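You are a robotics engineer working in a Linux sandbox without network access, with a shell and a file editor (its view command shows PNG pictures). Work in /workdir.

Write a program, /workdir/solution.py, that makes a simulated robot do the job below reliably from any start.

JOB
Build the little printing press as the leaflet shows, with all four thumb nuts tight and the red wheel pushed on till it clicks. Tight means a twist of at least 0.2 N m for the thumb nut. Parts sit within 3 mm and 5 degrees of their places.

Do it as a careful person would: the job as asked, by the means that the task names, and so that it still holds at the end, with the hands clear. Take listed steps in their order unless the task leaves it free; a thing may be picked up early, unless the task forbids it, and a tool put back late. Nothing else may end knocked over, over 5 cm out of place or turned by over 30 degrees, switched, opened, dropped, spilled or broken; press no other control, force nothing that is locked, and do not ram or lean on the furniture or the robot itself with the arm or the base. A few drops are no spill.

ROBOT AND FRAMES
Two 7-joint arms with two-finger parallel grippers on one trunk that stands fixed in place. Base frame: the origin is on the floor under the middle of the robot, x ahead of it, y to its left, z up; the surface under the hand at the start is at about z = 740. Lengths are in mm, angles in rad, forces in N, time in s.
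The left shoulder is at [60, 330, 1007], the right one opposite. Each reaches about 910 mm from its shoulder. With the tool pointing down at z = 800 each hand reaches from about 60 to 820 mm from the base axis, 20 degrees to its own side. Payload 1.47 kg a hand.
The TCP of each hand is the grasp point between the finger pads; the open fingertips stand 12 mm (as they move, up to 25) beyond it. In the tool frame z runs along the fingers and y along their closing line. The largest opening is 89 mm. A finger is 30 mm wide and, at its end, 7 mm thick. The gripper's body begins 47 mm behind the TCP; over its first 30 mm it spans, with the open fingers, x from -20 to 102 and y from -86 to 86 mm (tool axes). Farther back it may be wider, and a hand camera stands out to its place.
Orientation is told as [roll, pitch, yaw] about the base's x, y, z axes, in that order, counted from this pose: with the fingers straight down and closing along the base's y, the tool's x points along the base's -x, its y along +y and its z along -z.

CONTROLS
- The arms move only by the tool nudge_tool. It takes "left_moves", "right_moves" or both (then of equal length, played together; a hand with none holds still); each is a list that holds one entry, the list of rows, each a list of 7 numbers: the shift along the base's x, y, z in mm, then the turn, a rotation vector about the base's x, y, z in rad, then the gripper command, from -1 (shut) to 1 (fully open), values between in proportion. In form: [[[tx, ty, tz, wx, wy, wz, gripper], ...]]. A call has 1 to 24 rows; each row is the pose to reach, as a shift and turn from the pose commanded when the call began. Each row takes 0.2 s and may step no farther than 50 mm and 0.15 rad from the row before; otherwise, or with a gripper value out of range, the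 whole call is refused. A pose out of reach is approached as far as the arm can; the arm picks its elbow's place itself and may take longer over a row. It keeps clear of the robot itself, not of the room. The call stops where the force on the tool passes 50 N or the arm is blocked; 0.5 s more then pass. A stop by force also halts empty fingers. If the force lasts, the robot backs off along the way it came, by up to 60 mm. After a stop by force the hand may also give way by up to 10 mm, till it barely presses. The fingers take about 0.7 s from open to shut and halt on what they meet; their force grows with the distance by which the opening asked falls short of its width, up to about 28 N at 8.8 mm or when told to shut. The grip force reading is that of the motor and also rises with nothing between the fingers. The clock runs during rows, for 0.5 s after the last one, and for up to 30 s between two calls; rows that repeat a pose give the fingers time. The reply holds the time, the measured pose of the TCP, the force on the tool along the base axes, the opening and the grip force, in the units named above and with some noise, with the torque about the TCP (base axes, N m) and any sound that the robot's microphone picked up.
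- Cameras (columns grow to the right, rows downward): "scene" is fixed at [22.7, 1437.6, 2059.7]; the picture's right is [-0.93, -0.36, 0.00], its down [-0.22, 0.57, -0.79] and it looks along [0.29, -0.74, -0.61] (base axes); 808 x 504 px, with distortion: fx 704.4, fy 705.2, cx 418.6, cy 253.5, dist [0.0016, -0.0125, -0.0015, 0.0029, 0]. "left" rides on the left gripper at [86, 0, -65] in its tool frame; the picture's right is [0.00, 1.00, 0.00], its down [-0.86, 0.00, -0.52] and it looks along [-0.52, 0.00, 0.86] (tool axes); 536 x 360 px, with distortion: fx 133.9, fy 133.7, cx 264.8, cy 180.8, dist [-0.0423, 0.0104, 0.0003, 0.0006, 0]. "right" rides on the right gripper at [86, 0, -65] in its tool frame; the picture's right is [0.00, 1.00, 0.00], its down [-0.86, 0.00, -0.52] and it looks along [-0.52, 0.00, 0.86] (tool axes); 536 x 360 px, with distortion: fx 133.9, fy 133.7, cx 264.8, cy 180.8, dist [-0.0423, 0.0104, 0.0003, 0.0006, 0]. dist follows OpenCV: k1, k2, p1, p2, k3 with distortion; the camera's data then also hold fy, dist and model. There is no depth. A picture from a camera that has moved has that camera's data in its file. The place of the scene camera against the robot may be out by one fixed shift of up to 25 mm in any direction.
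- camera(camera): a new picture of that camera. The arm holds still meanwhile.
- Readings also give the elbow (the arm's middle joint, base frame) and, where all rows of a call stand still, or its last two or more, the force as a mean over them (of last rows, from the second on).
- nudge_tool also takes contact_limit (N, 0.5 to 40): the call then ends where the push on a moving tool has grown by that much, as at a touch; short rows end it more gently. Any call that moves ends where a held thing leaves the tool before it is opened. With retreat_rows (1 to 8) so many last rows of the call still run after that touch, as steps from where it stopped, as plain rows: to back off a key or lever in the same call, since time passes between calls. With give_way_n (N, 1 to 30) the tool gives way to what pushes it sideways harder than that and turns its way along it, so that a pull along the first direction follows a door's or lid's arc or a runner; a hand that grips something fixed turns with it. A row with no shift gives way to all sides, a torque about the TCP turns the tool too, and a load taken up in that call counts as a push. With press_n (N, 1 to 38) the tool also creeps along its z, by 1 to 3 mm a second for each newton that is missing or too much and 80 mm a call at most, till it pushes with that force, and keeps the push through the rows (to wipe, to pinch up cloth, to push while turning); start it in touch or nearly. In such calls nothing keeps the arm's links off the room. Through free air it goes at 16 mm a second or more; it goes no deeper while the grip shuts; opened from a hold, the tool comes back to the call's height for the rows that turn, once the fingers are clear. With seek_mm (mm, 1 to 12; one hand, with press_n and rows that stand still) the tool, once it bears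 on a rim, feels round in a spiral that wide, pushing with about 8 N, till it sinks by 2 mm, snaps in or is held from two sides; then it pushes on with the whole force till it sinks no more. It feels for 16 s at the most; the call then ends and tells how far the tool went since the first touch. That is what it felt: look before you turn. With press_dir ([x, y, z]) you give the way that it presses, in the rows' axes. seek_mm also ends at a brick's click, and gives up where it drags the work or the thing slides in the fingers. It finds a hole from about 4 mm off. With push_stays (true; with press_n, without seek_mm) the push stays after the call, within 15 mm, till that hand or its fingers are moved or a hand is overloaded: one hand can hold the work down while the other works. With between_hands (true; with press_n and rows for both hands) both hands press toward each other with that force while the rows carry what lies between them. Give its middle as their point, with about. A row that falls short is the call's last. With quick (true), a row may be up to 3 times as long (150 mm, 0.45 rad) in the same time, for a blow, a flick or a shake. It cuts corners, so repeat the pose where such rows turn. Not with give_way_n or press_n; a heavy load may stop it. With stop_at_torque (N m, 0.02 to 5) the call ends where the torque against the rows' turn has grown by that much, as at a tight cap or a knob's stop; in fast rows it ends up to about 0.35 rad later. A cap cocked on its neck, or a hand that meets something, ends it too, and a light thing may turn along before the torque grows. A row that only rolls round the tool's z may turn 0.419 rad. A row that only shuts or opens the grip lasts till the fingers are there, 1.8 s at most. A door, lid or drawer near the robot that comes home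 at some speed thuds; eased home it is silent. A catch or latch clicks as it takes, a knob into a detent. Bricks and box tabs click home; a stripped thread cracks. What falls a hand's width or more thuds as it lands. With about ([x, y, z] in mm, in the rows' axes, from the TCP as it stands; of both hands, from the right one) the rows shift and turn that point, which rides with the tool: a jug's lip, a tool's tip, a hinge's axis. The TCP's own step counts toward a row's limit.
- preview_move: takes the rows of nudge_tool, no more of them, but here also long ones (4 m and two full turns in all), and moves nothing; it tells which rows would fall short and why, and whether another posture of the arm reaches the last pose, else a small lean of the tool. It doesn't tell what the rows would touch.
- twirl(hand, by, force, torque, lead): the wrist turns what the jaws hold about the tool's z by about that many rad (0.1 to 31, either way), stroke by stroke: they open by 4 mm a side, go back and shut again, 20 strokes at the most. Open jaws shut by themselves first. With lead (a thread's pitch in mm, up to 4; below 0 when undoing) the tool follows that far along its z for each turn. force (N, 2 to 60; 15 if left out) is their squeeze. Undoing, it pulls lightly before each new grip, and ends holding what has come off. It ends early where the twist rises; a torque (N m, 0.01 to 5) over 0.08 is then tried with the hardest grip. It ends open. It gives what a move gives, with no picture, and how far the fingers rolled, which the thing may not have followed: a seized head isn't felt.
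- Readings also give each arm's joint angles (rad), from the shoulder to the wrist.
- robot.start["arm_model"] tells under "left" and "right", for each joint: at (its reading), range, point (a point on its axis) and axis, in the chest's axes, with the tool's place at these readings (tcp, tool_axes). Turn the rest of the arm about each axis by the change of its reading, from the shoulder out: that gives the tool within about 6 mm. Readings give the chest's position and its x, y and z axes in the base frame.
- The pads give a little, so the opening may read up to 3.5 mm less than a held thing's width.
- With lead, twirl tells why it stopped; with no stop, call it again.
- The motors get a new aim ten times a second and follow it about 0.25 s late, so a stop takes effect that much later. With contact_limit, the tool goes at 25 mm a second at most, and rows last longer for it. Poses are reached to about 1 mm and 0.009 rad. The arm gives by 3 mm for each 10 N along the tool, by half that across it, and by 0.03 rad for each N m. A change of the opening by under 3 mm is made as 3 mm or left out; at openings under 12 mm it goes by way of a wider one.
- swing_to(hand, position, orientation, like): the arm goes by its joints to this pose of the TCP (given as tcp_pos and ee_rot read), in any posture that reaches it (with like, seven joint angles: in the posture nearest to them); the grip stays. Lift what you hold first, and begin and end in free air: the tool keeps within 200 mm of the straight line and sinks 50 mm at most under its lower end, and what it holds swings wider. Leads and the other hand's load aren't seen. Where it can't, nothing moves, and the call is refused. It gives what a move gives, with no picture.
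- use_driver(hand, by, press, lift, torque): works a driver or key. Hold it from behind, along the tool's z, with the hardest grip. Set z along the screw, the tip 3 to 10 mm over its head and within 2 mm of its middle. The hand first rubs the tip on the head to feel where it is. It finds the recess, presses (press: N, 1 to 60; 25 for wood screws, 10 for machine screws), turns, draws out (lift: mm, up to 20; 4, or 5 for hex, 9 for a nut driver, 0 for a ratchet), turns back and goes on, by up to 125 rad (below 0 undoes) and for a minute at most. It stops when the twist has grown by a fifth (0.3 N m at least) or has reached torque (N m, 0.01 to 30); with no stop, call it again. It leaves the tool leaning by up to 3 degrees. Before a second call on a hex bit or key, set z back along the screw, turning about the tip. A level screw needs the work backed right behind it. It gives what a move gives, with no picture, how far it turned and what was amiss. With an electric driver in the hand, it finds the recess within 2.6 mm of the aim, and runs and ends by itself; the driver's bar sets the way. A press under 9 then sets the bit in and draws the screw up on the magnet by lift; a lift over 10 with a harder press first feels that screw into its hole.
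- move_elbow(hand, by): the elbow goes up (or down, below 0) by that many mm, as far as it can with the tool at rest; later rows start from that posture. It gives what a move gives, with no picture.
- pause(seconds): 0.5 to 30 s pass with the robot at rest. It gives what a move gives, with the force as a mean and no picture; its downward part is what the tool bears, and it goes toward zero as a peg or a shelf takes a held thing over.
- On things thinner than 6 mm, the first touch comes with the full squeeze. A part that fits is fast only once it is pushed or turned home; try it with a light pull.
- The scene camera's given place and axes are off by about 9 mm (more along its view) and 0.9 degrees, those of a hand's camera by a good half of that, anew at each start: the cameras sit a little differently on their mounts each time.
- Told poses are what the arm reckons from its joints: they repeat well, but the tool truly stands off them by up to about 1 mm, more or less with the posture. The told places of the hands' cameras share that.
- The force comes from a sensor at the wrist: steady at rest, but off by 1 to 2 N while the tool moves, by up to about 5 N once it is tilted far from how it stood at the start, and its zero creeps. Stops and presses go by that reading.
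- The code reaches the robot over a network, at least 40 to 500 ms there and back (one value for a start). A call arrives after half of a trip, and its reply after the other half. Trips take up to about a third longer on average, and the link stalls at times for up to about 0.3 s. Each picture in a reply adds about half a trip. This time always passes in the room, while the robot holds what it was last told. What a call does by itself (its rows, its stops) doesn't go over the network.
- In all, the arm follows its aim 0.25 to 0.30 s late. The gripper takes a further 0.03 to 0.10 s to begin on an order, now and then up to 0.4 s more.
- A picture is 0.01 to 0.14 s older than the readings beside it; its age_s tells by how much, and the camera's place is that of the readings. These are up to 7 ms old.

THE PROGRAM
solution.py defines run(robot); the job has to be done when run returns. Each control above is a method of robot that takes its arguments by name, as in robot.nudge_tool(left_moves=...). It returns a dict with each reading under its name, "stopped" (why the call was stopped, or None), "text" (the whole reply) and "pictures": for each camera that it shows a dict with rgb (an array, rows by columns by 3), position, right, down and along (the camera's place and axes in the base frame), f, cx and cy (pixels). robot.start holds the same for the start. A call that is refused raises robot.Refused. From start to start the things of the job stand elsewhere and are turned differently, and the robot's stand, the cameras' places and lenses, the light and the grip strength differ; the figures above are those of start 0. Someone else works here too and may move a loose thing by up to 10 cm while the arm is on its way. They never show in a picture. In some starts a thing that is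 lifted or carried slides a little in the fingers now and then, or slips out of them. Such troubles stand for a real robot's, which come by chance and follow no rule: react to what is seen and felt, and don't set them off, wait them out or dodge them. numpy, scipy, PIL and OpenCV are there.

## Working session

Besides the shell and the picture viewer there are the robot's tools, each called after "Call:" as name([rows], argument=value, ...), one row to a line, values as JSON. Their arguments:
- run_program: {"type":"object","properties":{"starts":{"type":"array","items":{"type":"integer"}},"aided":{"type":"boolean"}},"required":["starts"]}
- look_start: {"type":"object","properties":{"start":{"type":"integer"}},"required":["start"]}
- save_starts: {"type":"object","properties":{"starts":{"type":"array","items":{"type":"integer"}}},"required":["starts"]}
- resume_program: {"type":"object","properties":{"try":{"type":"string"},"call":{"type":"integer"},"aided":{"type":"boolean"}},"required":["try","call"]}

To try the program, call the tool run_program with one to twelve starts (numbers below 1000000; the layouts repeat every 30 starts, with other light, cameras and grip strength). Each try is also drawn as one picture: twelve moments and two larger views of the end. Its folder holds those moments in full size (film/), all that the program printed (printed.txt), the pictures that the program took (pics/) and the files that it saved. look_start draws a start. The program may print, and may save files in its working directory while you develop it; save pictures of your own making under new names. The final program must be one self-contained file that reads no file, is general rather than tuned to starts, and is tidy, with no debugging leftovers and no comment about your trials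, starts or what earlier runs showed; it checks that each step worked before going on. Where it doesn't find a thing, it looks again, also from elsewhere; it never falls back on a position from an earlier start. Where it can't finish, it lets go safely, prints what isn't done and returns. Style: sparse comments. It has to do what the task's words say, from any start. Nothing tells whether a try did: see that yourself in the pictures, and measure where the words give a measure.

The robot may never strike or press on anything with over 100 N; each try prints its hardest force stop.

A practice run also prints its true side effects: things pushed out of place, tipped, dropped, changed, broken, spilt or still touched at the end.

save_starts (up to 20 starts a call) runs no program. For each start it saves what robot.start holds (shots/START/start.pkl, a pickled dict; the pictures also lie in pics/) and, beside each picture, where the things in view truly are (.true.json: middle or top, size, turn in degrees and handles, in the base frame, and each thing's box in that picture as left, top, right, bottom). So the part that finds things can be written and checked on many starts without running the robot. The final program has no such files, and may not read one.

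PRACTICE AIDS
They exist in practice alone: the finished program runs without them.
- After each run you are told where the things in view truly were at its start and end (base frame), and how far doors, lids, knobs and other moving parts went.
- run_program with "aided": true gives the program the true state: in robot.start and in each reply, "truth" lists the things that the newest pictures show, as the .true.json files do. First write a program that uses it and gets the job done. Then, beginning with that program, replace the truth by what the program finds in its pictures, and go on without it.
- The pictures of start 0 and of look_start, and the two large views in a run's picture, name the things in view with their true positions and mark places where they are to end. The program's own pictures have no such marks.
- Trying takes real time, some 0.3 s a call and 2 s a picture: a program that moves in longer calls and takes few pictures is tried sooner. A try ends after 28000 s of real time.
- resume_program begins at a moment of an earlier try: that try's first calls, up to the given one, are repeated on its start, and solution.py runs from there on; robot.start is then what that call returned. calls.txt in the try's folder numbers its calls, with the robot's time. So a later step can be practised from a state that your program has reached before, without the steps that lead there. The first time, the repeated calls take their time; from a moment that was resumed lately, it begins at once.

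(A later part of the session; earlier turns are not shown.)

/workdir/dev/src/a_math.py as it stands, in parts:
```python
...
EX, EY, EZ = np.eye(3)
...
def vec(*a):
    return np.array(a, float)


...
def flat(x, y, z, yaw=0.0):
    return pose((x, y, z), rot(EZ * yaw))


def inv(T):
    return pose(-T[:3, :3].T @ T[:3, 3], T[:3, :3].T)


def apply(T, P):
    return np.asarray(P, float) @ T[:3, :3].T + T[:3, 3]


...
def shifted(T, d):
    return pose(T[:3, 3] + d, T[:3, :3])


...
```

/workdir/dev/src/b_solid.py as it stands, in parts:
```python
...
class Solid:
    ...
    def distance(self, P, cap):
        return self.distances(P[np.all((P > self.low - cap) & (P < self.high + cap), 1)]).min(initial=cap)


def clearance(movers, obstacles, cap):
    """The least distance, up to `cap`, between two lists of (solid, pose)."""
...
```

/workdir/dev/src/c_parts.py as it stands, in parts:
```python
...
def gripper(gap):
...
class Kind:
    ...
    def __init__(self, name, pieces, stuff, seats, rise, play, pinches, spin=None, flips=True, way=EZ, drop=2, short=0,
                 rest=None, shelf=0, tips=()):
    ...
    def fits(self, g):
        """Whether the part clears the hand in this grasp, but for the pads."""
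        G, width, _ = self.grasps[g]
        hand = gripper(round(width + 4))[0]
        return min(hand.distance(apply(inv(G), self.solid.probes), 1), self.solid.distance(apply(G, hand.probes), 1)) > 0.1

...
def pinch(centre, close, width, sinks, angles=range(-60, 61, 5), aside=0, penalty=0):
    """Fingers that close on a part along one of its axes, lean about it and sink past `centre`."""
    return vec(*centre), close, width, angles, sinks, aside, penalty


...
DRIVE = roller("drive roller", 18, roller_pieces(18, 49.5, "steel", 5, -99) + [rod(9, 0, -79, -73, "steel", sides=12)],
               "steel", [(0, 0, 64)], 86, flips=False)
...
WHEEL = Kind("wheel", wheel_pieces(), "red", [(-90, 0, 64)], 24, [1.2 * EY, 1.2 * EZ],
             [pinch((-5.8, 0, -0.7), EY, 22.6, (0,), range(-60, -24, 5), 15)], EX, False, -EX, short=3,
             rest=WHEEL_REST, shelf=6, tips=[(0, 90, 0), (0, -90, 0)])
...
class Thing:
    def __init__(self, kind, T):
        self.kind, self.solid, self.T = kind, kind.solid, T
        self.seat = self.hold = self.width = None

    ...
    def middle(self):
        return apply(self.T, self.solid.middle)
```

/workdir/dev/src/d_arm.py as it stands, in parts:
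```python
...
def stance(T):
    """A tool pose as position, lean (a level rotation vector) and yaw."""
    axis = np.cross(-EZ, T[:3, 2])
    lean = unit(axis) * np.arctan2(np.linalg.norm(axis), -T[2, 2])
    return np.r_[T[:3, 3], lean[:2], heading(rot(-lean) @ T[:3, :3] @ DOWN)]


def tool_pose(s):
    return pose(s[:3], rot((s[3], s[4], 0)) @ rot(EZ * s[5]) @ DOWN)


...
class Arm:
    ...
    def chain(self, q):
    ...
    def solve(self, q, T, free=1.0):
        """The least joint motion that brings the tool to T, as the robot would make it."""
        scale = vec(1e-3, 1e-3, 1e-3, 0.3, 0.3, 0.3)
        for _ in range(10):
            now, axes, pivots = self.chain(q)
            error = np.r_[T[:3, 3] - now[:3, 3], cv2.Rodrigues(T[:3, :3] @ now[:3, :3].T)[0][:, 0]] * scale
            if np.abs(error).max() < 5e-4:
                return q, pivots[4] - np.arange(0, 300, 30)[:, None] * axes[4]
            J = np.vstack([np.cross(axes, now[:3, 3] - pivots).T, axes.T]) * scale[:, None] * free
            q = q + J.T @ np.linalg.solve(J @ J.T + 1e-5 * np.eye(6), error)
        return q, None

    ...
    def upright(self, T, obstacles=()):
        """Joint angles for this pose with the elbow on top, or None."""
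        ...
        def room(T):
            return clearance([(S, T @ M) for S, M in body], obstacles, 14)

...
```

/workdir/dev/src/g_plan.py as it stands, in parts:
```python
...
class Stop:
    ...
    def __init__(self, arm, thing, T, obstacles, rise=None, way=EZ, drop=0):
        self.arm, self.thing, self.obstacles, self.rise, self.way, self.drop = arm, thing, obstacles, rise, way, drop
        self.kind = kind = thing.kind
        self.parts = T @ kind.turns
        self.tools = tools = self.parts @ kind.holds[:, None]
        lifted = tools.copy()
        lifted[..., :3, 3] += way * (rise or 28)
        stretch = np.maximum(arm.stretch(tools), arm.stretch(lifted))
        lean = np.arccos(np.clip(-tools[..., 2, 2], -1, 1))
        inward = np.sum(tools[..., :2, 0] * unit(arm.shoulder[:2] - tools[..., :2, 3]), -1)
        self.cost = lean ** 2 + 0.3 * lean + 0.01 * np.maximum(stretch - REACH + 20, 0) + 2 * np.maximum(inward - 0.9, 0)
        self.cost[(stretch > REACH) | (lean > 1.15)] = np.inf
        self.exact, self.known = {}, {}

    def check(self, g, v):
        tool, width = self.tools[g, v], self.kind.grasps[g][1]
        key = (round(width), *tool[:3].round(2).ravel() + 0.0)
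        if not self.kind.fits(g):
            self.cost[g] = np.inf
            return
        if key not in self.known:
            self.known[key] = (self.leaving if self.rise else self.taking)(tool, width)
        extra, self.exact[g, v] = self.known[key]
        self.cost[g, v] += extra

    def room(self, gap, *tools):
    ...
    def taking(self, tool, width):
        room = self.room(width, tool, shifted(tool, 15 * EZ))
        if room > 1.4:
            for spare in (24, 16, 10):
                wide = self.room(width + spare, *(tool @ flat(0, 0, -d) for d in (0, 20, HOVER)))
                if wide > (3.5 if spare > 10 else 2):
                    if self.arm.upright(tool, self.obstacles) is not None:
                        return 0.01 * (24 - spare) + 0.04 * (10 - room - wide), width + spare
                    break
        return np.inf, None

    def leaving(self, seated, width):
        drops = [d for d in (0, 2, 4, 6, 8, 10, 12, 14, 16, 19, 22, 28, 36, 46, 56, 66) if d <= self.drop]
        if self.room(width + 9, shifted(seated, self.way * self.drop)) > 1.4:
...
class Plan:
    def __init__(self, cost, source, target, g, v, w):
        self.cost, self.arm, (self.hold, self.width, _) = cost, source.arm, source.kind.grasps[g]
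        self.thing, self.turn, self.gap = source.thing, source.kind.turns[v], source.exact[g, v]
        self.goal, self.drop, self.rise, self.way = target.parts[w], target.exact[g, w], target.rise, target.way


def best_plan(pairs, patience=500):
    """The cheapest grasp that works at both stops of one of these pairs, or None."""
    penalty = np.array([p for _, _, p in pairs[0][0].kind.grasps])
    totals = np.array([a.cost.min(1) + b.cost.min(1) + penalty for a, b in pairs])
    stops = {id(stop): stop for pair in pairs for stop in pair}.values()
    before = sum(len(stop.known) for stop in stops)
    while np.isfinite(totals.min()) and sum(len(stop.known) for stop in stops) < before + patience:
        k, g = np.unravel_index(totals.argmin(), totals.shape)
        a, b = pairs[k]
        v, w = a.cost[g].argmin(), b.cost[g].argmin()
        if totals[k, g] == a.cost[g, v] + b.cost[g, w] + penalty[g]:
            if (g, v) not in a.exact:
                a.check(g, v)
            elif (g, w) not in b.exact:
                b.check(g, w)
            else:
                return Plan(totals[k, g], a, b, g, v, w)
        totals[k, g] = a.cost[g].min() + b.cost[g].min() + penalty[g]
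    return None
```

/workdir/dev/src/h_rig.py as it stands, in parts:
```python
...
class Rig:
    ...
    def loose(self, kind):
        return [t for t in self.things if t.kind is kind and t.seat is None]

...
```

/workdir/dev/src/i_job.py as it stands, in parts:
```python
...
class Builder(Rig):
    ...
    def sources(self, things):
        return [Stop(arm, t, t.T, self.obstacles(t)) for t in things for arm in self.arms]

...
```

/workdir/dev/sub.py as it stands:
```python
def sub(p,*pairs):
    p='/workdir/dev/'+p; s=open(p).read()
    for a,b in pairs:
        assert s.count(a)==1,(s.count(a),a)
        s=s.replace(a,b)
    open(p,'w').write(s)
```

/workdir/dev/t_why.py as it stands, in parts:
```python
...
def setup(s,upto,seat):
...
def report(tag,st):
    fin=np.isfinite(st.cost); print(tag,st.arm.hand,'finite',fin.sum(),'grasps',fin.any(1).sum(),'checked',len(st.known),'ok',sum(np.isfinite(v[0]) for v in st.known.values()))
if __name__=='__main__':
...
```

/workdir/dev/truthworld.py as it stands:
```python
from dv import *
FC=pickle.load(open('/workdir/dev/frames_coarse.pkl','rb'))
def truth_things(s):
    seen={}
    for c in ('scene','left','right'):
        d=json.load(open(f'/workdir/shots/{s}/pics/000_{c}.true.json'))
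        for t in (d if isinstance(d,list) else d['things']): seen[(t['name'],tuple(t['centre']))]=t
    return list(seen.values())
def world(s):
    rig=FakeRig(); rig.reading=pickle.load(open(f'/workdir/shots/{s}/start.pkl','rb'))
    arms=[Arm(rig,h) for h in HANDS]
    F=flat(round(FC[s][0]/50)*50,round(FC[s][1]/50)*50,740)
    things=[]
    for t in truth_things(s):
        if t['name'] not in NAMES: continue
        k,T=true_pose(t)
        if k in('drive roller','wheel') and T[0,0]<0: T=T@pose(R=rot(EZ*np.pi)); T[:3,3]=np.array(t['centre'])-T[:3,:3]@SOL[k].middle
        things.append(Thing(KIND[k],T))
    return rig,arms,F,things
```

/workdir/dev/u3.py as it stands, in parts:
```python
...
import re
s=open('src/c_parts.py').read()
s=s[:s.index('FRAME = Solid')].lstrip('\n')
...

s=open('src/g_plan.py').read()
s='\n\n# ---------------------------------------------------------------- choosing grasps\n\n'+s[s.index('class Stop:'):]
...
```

```bash
cd /workdir/dev; export OMP_NUM_THREADS=1 OPENBLAS_NUM_THREADS=1; python - <<'E'
from sub import sub
s=open('src/g_plan.py').read()
s=s[:s.index('def best_plan')]+'''def best_plan(pairs, patience=600):
    """A cheap grasp that works at both stops of one of these pairs, or None."""
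    penalty = np.array([p for _, _, p in pairs[0][0].kind.grasps])
    while patience > 0:
        totals = np.array([a.cost.min(1) + b.cost.min(1) + penalty for a, b in pairs])
        if not np.isfinite(totals.min()):
            break
        k, g = np.unravel_index(totals.argmin(), totals.shape)
        a, b = pairs[k]
        v, w = a.cost[g].argmin(), b.cost[g].argmin()
        if not a.checked[g, v]:
            patience -= a.check(g, v)
        elif not b.checked[g, w]:
            patience -= b.check(g, w)
        else:
            return Plan(a, b, g, v, w)
    return None
'''
open('src/g_plan.py','w').write(s)
sub('src/g_plan.py',
('''        self.exact, self.known = {}, {}

    def check(self, g, v):
        tool, width = self.tools[g, v], self.kind.grasps[g][1]
        key = (round(width), *tool[:3].round(2).ravel() + 0.0)
        if not self.kind.fits(g):
            self.cost[g] = np.inf
            return
        if key not in self.known:
            self.known[key] = (self.leaving if self.rise else self.taking)(tool, width)
        extra, self.exact[g, v] = self.known[key]
        self.cost[g, v] += extra
''','''        self.checked, self.detail = np.zeros(self.cost.shape, bool), np.zeros(self.cost.shape)

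    def check(self, g, v):
        """Checks one way; like ways that aren't checked yet then count as less hopeful."""
        if not self.kind.fits(g):
            self.cost[g] = np.inf
            return 0
        tool, width = self.tools[g, v], self.kind.grasps[g][1]
        extra, detail = (self.leaving if self.rise else self.taking)(tool, width)
        unlike = np.abs(self.tools - tool)
        turn, same = unlike[..., :3, :3].max((2, 3)), ~self.checked & (unlike.max((2, 3)) < 1e-3)
        self.cost[same] += extra
        self.checked[same], self.detail[same] = True, detail
        self.cost[~self.checked] += 0.002 + 0.3 * min(extra, 0.3) * np.exp(-(turn[~self.checked] / 0.2) ** 2)
        return 1
'''),
('return np.inf, None\n\n    def leaving','return np.inf, 0\n\n    def leaving'),
('return np.inf, None\n\n\nclass Plan','return np.inf, 0\n\n\nclass Plan'),
('''    def __init__(self, cost, source, target, g, v, w):
        self.cost, self.arm, (self.hold, self.width, _) = cost, source.arm, source.kind.grasps[g]''','''    def __init__(self, source, target, g, v, w):
        self.arm, (self.hold, self.width, _) = source.arm, source.kind.grasps[g]'''),
('source.exact[g, v]','source.detail[g, v]'),('target.exact[g, w]','target.detail[g, w]'),
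)
sub('src/c_parts.py',('''[pinch((-5.8, 0, -0.7), EY, 22.6, (0,), range(-60, -24, 5), 15)]''','''[pinch((-5.8, 0, -0.7), EY, 22.6, (0,), range(-65, -24, 5), 15),
              pinch((-5.8, 0, -0.7), EY, 22.6, (0,), range(-20, -4, 5), 15, 0.6)]'''))
sub('t_why.py',("len(st.known),'ok',sum(np.isfinite(v[0]) for v in st.known.values())","st.checked.sum(),'ok',(st.checked&fin).sum()"))
E
python t_why.py | grep -e ---; cat > t5.py <<'E'
from t_why import *
B=setup(16,DRIVE,0); t=B.loose(DRIVE)[0]; print(t.T,[(o.kind.name,o.middle.round()) for o in B.things]); st=B.sources([t])[0]
for i in np.argsort(st.cost.ravel())[:60:10]:
    g,v=np.unravel_index(i,st.cost.shape); tool=st.tools[g,v]
    print(stance(tool),[round(clearance([(gripper(36)[0],tool)],[o],5),1) for o in st.obstacles],st.arm.upright(tool))
E
python t5.py
```

```text
--- 0 thumb nut True 1.4 fits 150 150
--- 16 drive roller False 2.1 fits 98 100
--- 9 wheel False 1.1 fits 26 26
--- 19 wheel False 1.3 fits 26 26
--- 6 guide roller False 0.8 fits 100 100
--- 16 thumb nut True 0.7 fits 150 150
[[  0.96  -0.29   0.   667.63]
 [  0.29   0.96   0.   290.17]
 [  0.     0.     1.   766.  ]
 [  0.     0.     0.     1.  ]] [('bronze bearing', array([710., 100., 801.])), ('white bearing', array([ 483., -164.,  753.])), ('bridge', array([480., -31., 753.])), ('bronze bearing', array([590., 100., 801.])), ('white bearing', array([ 595., -191.,  753.])), ('bridge', array([ 560., -378.,  753.])), ('drive roller', array([654., 286., 766.])), ('top roller', array([646., 362., 768.])), ('guide roller', array([626., 426., 757.])), ('guide roller', array([612., 474., 757.])), ('bed', array([ 736., -225.,  763.])), ('thumb nut', array([508., 106., 747.])), ('thumb nut', array([791., 119., 747.])), ('thumb nut', array([760., 504., 747.])),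 ('thumb nut', array([511., 412., 747.])), ('wheel', array([794., 252., 798.]))]
[667.63 290.17 785.86   0.    -0.    -2.84] [5, 5, 5, 5, 5, 5, 5, 5, 5, 5, 5, 5, 5, 5, 5, 5, 5, 5, 5, 5, 5, 5, 5] [0.07 0.68 0.   1.61 0.   0.85 0.36]
[668.55 287.15 783.88   0.17   0.05  -2.84] [5, 5, 5, 5, 5, 5, 5, 5, 5, 5, 5, 5, 5, 5, 5, 5, 5, np.float64(4.6), 5, 5, 5, 5, 5] [ 0.12  0.74  0.    1.51 -0.19  0.97  0.53]
[664.97 292.95 785.48  -0.14  -0.13  -2.84] [5, 5, 5, 5, 5, 5, 5, 5, 5, 5, 5, 5, 5, 5, 5, 5, 5, np.float64(5.0), 5, 5, 5, 5, 5] [0.03 0.6  0.   1.8  0.24 0.62 0.15]
[670.64 291.09 783.88  -0.05   0.17   0.3 ] [5, 5, 5, 5, 5, 5, 5, 5, 5, 5, 5, 5, 5, 5, 5, 5, 5, 5, 5, 5, 5, 5, 5] [ 0.04  0.82  0.    1.35  0.06  1.14 -2.83]
[670.29 287.39 785.48   0.14   0.13   0.3 ] [5, 5, 5, 5, 5, 5, 5, 5, 5, 5, 5, 5, 5, 5, 5, 5, 5, np.float64(5.0), 5, 5, 5, 5, 5] [ 0.11  0.81  0.    1.37 -0.14  1.12 -2.65]
[665.2  292.71 783.81  -0.14  -0.13   0.3 ] [5, 5, 5, 5, 5, 5, 5, 5, 5, 5, 5, 5, 5, 5, 5, 5, 5, np.float64(3.3), 5, 5, 5, 5, 5] None
```

```bash
cd /workdir/dev; export OMP_NUM_THREADS=1 OPENBLAS_NUM_THREADS=1; cat > t5.py <<'E'
from t_why import *
B=setup(16,DRIVE,0); t=B.loose(DRIVE)[0]; st=B.sources([t])[0]
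for i in np.argsort(st.cost.ravel())[:30:10]:
    g,v=np.unravel_index(i,st.cost.shape); tool=st.tools[g,v]
    print(stance(tool),st.taking(tool,36),[st.room(36+s,*(tool@flat(0,0,-d) for d in (0,20,55))) for s in (24,16,10)],st.room(36,tool,shifted(tool,15*EZ)),st.arm.upright(tool,st.obstacles))
    q=st.arm.upright(tool); _,fa=st.arm.solve(q,tool); print(fa.round()[[0,-1]],[round(S.distance(apply(inv(T),fa),80)) for S,T in st.obstacles])
E
python t5.py
```

```text
[667.63 290.17 785.86   0.    -0.    -2.84] (inf, 0) [5.0, 5.0, 5.0] 5.0 None
[[ 592.  295. 1033.]
 [ 794.  282.  854.]] [75, 80, 80, 80, 80, 80, 80, 80, 80, 80, 80, 80, 80, 80, 80, 80, 9, 80, 80, 80, 80, 80, 80]
[668.55 287.15 783.88   0.17   0.05  -2.84] (inf, 0) [5.0, 5.0, np.float64(4.738781688230013)] 4.552987489651095 None
[[ 607.  263. 1034.]
 [ 816.  238.  864.]] [74, 68, 80, 80, 80, 80, 80, 80, 80, 80, 80, 80, 80, 80, 80, 80, 20, 80, 80, 80, 80, 80, 80]
[664.97 292.95 785.48  -0.14  -0.13  -2.84] (inf, 0) [5.0, 5.0, 5.0] 4.956549610808402 None
[[ 557.  315. 1019.]
 [ 740.  310.  820.]] [80, 80, 80, 80, 80, 80, 80, 80, 73, 80, 80, 80, 80, 80, 80, 80, 59, 69, 69, 80, 80, 80, 50]
```

```bash
cd /workdir/dev; export OMP_NUM_THREADS=1 OPENBLAS_NUM_THREADS=1; python - <<'E'
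from sub import sub
sub('src/d_arm.py',('''pivots[4] - np.arange(0, 300, 30)[:, None] * axes[4]''','''np.linspace(pivots[4], pivots[3], 10)'''))
E
cat > t5.py <<'E'
from t_why import *
B=setup(16,DRIVE,0)
for a in B.arms:
    T,ax,pv=a.chain(a.upright(tool_pose(vec(650,100*a.side,800,0,0,1.5*a.side)))); print(pv.round(),ax[4],np.linalg.norm(pv[3]-pv[4]))
E
python t5.py; python t_plan.py 0 12 2 6 1 3 4 5 7 8 10 11 13 14 15 > o0.txt 2>&1 & python t_plan.py 19 16 9 28 17 18 20 21 22 23 24 25 26 27 29 > o1.txt 2>&1; wait; cat o0.txt o1.txt | sed 's/thu:/n:/g; s/array//g; s/(none [a-z ]*) //g'
```

```text
[[  60.  330. 1007.]
 [  60.  330. 1007.]
 [ 244.  258. 1224.]
 [ 280.  244. 1188.]
 [ 579.  128. 1047.]
 [ 579.  128. 1047.]
 [ 650.  100.  950.]] [-0.75  0.29  0.6 ] 351.13800705705444
[[  60. -330. 1007.]
 [  60. -330. 1007.]
 [ 244. -258. 1224.]
 [ 280. -244. 1188.]
 [ 579. -128. 1047.]
 [ 579. -128. 1047.]
 [ 650. -100.  950.]] [ 0.75  0.29 -0.6 ] 351.13639799941
0 [ 650. -100.] bro:r5/5d4.0 bro:r15/15d36.0 dri:l5/11 gui:l0/0 gui:l5/21 bed:r0/0 top:l5/11 whi:r5/5d19.0 whi:r0/0d19.0 bri:r5/5w13.4 bri:r0/0 n:r10/10 [r19,8] shift-l n:r0/0 [r19,0] NO PLAN thumb nut[([ 533., -144.])] [r19,0] whe:l32/25 12
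12 [ 700. -100.] bro:r30/30d36.0 shift-l bro:r0/0d2.0 dri:l10/22d2.0 gui:l5/11 gui:l5/40 bed:r10/10 top:l15/18 whi:r10/10d19.0w30 whi:r0/0d19.0 bri:r10/10w13.4 bri:r0/0 shift-l shift-l NO PLAN thumb nut[([ 577., -118.]), ([400., -10.]), ([519.,  12.]), ([458.,  97.])] [r8,24] n:r10/10 [r12,8] n:r0/0 [r19,0] n:r0/0 [r19,0] whe:l27/25 15
2 [ 650. -200.] bro:r0/0d2.0 bro:r10/10d19.0 dri:r5/5 gui:l5/11 shift-l gui:r0/0 bed:r0/0 top:r14/10 whi:r0/0d19.0 whi:r15/15d19.0 bri:r0/0 bri:r0/0 n:r0/0 [r19,0] n:r0/0 [r19,0] n:r0/0 [r19,0] n:r0/0 [r19,0] whe:r25/25 5
6 [ 650. -300.] bro:r0/0d2.0 dri:r0/0 gui:l5/30 gui:r5/5 bed:r15/15 top:r0/0 whi:r0/0d19.0 whi:r0/0d19.0 bri:r0/0 bri:r0/0 n:r0/0 [r19,0] n:r0/0 [r19,0] n:r0/0 [r19,0] shift-l n:r0/0 [r19,0] whe:r25/25 4
1 [ 650. -150.] bro:r0/0d2.0 bro:r0/0d2.0 dri:r5/5 gui:l0/10 gui:l5/30 bed:r0/0 top:r14/10 whi:r0/0d19.0 NO PLAN white bearing[([ 791., -156.])] bri:r0/0 bri:r0/0 n:r5/5 [r19,0] n:r0/0 [r19,0] n:r0/0 [r19,0] whe:l27/25 2
3 [ 650. -100.] bro:r5/5d4.0 bro:r0/0d2.0 dri:l5/11 gui:l0/0 gui:l5/21 bed:r0/0 top:l5/11 whi:r5/5d19.0 whi:l5/5d19.0 bri:r5/5w13.4 bri:r0/0 shift-l n:r5/5 [r19,8] n:r0/0 [r19,0] n:l0/0 [l19,0] NO PLAN thumb nut[([ 786., -109.])] [r19,0] whe:l25/25 12
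4 [650.   0.] bro:l15/15d36.0 bro:l0/0d2.0 dri:l0/0 gui:l0/0 gui:l0/10 bed:r0/0 top:l0/0 whi:r15/15d19.0 bri:r10/10w13.4 bri:r0/0 n:l10/10 [l18,8] n:r10/10 [r18,8] n:l0/0 [l19,0] n:l0/0 [l19,0] whe:l38/25 6
5 [ 650. -150.] bro:r0/0d2.0 bro:r0/0d2.0 dri:r5/5 gui:l0/10 gui:l5/30 bed:r0/0 top:l10/14 whi:r0/0d19.0 whi:r0/0d19.0 bri:r0/0 bri:r0/0 shift-l n:r5/5 [r19,0] n:r0/0 [r19,0] n:l5/5 [l19,0] whe:l27/25 5
7 [ 650. -100.] bro:r5/5d4.0 dri:l5/11 gui:l0/0 gui:l5/21 bed:r10/10 top:l5/11 whi:r5/5d19.0 whi:r10/10d19.0w30 bri:r5/5w13.4 bri:r0/0 n:r5/5 [r19,8] n:r0/0 [r19,0] n:l0/0 [l19,0] n:l10/10 [r19,0] whe:l25/25 5
8 [ 650. -150.] bro:r0/0d2.0 bro:r0/0d2.0 dri:r11/5 gui:l0/10 gui:l5/30 bed:r0/0 top:l10/14 whi:r0/0d19.0 whi:r0/0d19.0 bri:r0/0 bri:r0/0 n:r10/10 [r19,0] n:r0/0 [r19,0] n:r0/0 [r19,0] NO PLAN thumb nut[([878., 169.])] [r19,0] whe:l25/25 4
10 [ 650. -200.] bro:r0/0d2.0 bro:r5/5d28.0 dri:r5/5 gui:l5/11 shift-l gui:r0/0 bed:r0/0 top:r14/10 whi:r0/0d19.0 bri:r0/0 bri:r0/0 n:r0/0 [r19,0] n:r0/0 [r19,0] n:r0/0 [r19,0] shift-l n:r0/0 [r19,0] whe:l40/5 6
11 [ 650. -100.] bro:r5/5d4.0 bro:r0/0d2.0 dri:l5/11 gui:l0/0 gui:l5/21 bed:r0/0 top:l5/11 whi:r5/5d19.0 whi:r5/5d19.0 bri:r5/5w13.4 bri:r0/0 shift-l n:r5/5 [r19,8] n:r0/0 [r19,0] n:l0/0 [l19,0] whe:l25/25 5
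13 [650.   0.] bro:r15/15d36.0 bro:r0/0d2.0 dri:l0/0 gui:l0/0 gui:l0/10 bed:r0/0 top:l0/0 whi:l15/15d19.0 whi:l0/0d19.0 bri:r10/10w13.4 bri:l0/0 shift-l n:l5/5 [l18,8] n:r10/10 [r18,8] n:l0/0 [l19,0] n:l0/0 [l19,0] whe:l25/25 8
14 [650.   0.] bro:l15/15d36.0 bro:l10/10d19.0 dri:l0/0 gui:l0/0 gui:l0/10 bed:r0/0 top:l0/0 whi:l15/15d19.0 whi:r0/0d19.0 bri:l10/10w13.4 NO PLAN bridge[([805., -97.])] shift-l n:l5/5 [l18,8] n:r10/10 [r18,8] n:l0/0 [l19,0] whe:l25/25 9
15 [ 650. -100.] bro:r5/5d4.0 bro:l10/10d36.0 dri:l5/11 gui:l0/0 gui:l5/21 bed:r0/0 top:l5/11 whi:r5/5d19.0 whi:r0/0d19.0 bri:r5/5w13.4 bri:r0/0 shift-l n:r5/5 [r19,8] n:r0/0 [r19,0] n:l0/0 [l19,0] whe:l25/25 6
19 [700. -50.] bro:r35/35d36.0 bro:r0/0d2.0 dri:l10/14 gui:l0/10 gui:l5/30 bed:r10/10 top:l10/14 whi:r15/15d19.0w30 whi:l5/5d19.0 bri:r15/15w13.4 bri:r0/0 NO PLAN thumb nut[([495., 262.]), ([565.,  42.]), ([777., 316.]), ([544., 289.])] [l11,24] shift-l shift-l NO PLAN thumb nut[([430.,  10.]), ([777., 316.]), ([544., 289.])] [r13,16] n:l0/0 [l19,0] n:l10/10 [r19,0] whe:l22/10 45
16 [650. 100.] bro:l5/5d4.0 bro:r0/0d2.0 dri:l0/0 gui:l0/0 gui:l0/0 bed:r0/0 top:l0/0 whi:l5/5d19.0 whi:r0/0d19.0 bri:l5/5w13.4 bri:r0/0d2.0 n:l0/0 [l19,0] n:l5/5 [l19,8] n:l0/0 [l19,0] NO PLAN thumb nut[([791., 119.])] [l19,0] whe:l25/25 5
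9 [650.   0.] bro:r15/15d36.0 bro:r0/0d2.0 dri:l0/0 gui:l0/0 gui:l0/10 bed:r0/0 top:l0/0 whi:l15/15d19.0 bri:l10/10w13.4 bri:l0/0 shift-l n:l5/5 [l18,8] n:r5/5 [r18,8] n:l0/0 [l19,0] n:l0/0 [l19,0] NO PLAN wheel[([803.,  58.])] 8
28 [ 650. -200.] bro:r0/0d2.0 dri:r0/0 gui:l5/11 shift-l gui:r0/0 bed:r5/5 top:r11/5 whi:r0/0d19.0 whi:r0/0d19.0 bri:r0/0 bri:r5/5w13.4 n:r0/0 [r19,0] n:r0/0 [r19,0] n:l10/10 [r19,0] NO PLAN thumb nut[([828., 116.])] [r19,0] whe:r25/25 5
17 [650. -50.] bro:r5/5d4.0 bro:l10/10d36.0 dri:l5/5 gui:l0/0 gui:l0/20 bed:r0/0 top:l5/5 whi:r5/5d19.0 whi:l0/0d19.0 bri:r10/10w13.4 bri:r0/0 n:r10/10 [r12,8] shift-l n:r5/5 [r19,0] n:l0/0 [l19,0] n:r0/0 [r19,0] whe:l25/25 8
18 [650.   0.] bro:r15/15d36.0 bro:r0/0d2.0 dri:l0/0 gui:l0/0 gui:l0/10 bed:r0/0 top:l0/0 whi:r15/15d19.0 whi:r0/0d19.0 bri:l10/10w13.4 bri:r20/20w13.4 n:l10/10 [l18,8] n:r10/10 [r18,8] NO PLAN thumb nut[([769.,  -3.])] [r19,0] whe:l25/25 9
20 [ 650. -100.] bro:r5/5d4.0 bro:l5/5d28.0 dri:l5/11 gui:l0/0 gui:l5/21 bed:r0/0 top:l5/11 whi:r5/5d19.0 whi:r0/0d19.0 bri:r5/5w13.4 bri:r5/5w13.4 shift-l n:r5/5 [r19,8] n:r0/0 [r19,0] n:l0/0 [l19,0] n:l10/10 [r19,0] whe:l25/25 9
21 [ 650. -100.] bro:r5/5d4.0 bro:r20/20d36.0 dri:l5/11 gui:l0/0 gui:l5/21 bed:r0/0 top:l5/11 whi:r5/5d19.0 whi:r0/0d19.0 bri:r5/5w13.4 bri:r0/0 n:r5/5 [r19,8] n:r0/0 [r19,0] n:l0/0 [l19,0] n:r0/0 [r19,0] whe:l25/25 6
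22 [650.   0.] bro:l15/15d36.0 bro:r0/0d2.0 dri:l0/0 gui:l0/0 gui:l0/10 bed:r0/0 top:l0/0 whi:r15/15d19.0 whi:r0/0d19.0 bri:l10/10w13.4 bri:l0/0 shift-l n:l5/5 [l18,8] n:r10/10 [r18,8] n:l0/0 [l19,0] n:l0/0 [l19,0] whe:l27/25 7
23 [650. -50.] bro:r5/5d4.0 bro:r0/0d2.0 dri:l5/5 gui:l0/0 gui:l0/20 bed:r5/5 top:l5/5 whi:r5/5d19.0 whi:l0/0d19.0 bri:r10/10w13.4 bri:r0/0 n:l10/10 [l14,16] shift-l n:r5/5 [r19,0] n:l0/0 [l19,0] n:r0/0 [r19,0] whe:l25/25 8
24 [ 650. -150.] bro:r0/0d2.0 bro:r0/0d2.0 dri:r10/10 gui:l0/10 gui:l5/30 bed:r20/20 top:r14/10 whi:r0/0d19.0 whi:r0/0d19.0 bri:r0/0 bri:r0/0w13.4 shift-l n:r5/5 [r19,0] n:r0/0 [r19,0] n:r0/0 [r19,0] n:r0/0 [r19,0] whe:l25/25 6
25 [650.   0.] bro:l15/15d36.0 bro:r5/5d28.0 dri:l0/0 gui:l0/0 gui:l0/10 bed:r0/0 top:l0/0 whi:r15/15d19.0 whi:r0/0d19.0 bri:r10/10w13.4 bri:r0/0 shift-l n:l5/5 [l18,8] n:r10/10 [r18,8] NO PLAN thumb nut[([536., -25.]), ([836., 262.])] [r19,0] NO PLAN thumb nut[([836., 262.])] [r19,0] whe:l25/25 13
26 [ 650. -150.] bro:r0/0d2.0 NO PLAN bronze bearing[([ 826., -192.])] dri:r0/0 gui:l0/10 gui:l5/30 bed:r0/0 top:r5/5 whi:r0/0d19.0 whi:l10/10d19.0w30 bri:r0/0 bri:r15/15w13.4 shift-r n:r5/5 [r19,0] n:r0/0 [r19,0] n:r0/0 [r19,0] n:r0/0 [r19,0] whe:l25/25 7
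27 [ 650. -100.] bro:r0/0d2.0 bro:r15/15d36.0 dri:r10/0 gui:l0/0 gui:l5/21 bed:r0/0 top:l5/11 whi:r5/5d19.0 whi:r0/0d19.0 bri:r5/5w13.4 bri:r0/0 shift-l n:r5/5 [r19,8] n:r0/0 [r19,0] n:l0/0 [l19,0] n:l10/10 [r19,0] whe:l21/5 6
29 [650. -50.] bro:r5/5d4.0 bro:r0/0d2.0 dri:l5/5 gui:l0/0 gui:l5/11 bed:r0/0 top:l5/5 whi:r5/5d19.0 whi:l0/0d19.0 bri:r5/5w13.4 bri:l0/0w13.4 shift-l shift-l NO PLAN thumb nut[([400., -50.]), ([473.,  17.]), ([653., 473.]), ([536.,   8.])] [l14,16] shift-l n:r5/5 [r19,0] n:l0/0 [l19,0] NO PLAN thumb nut[([536.,   8.])] [l19,0] whe:l25/25 15
```

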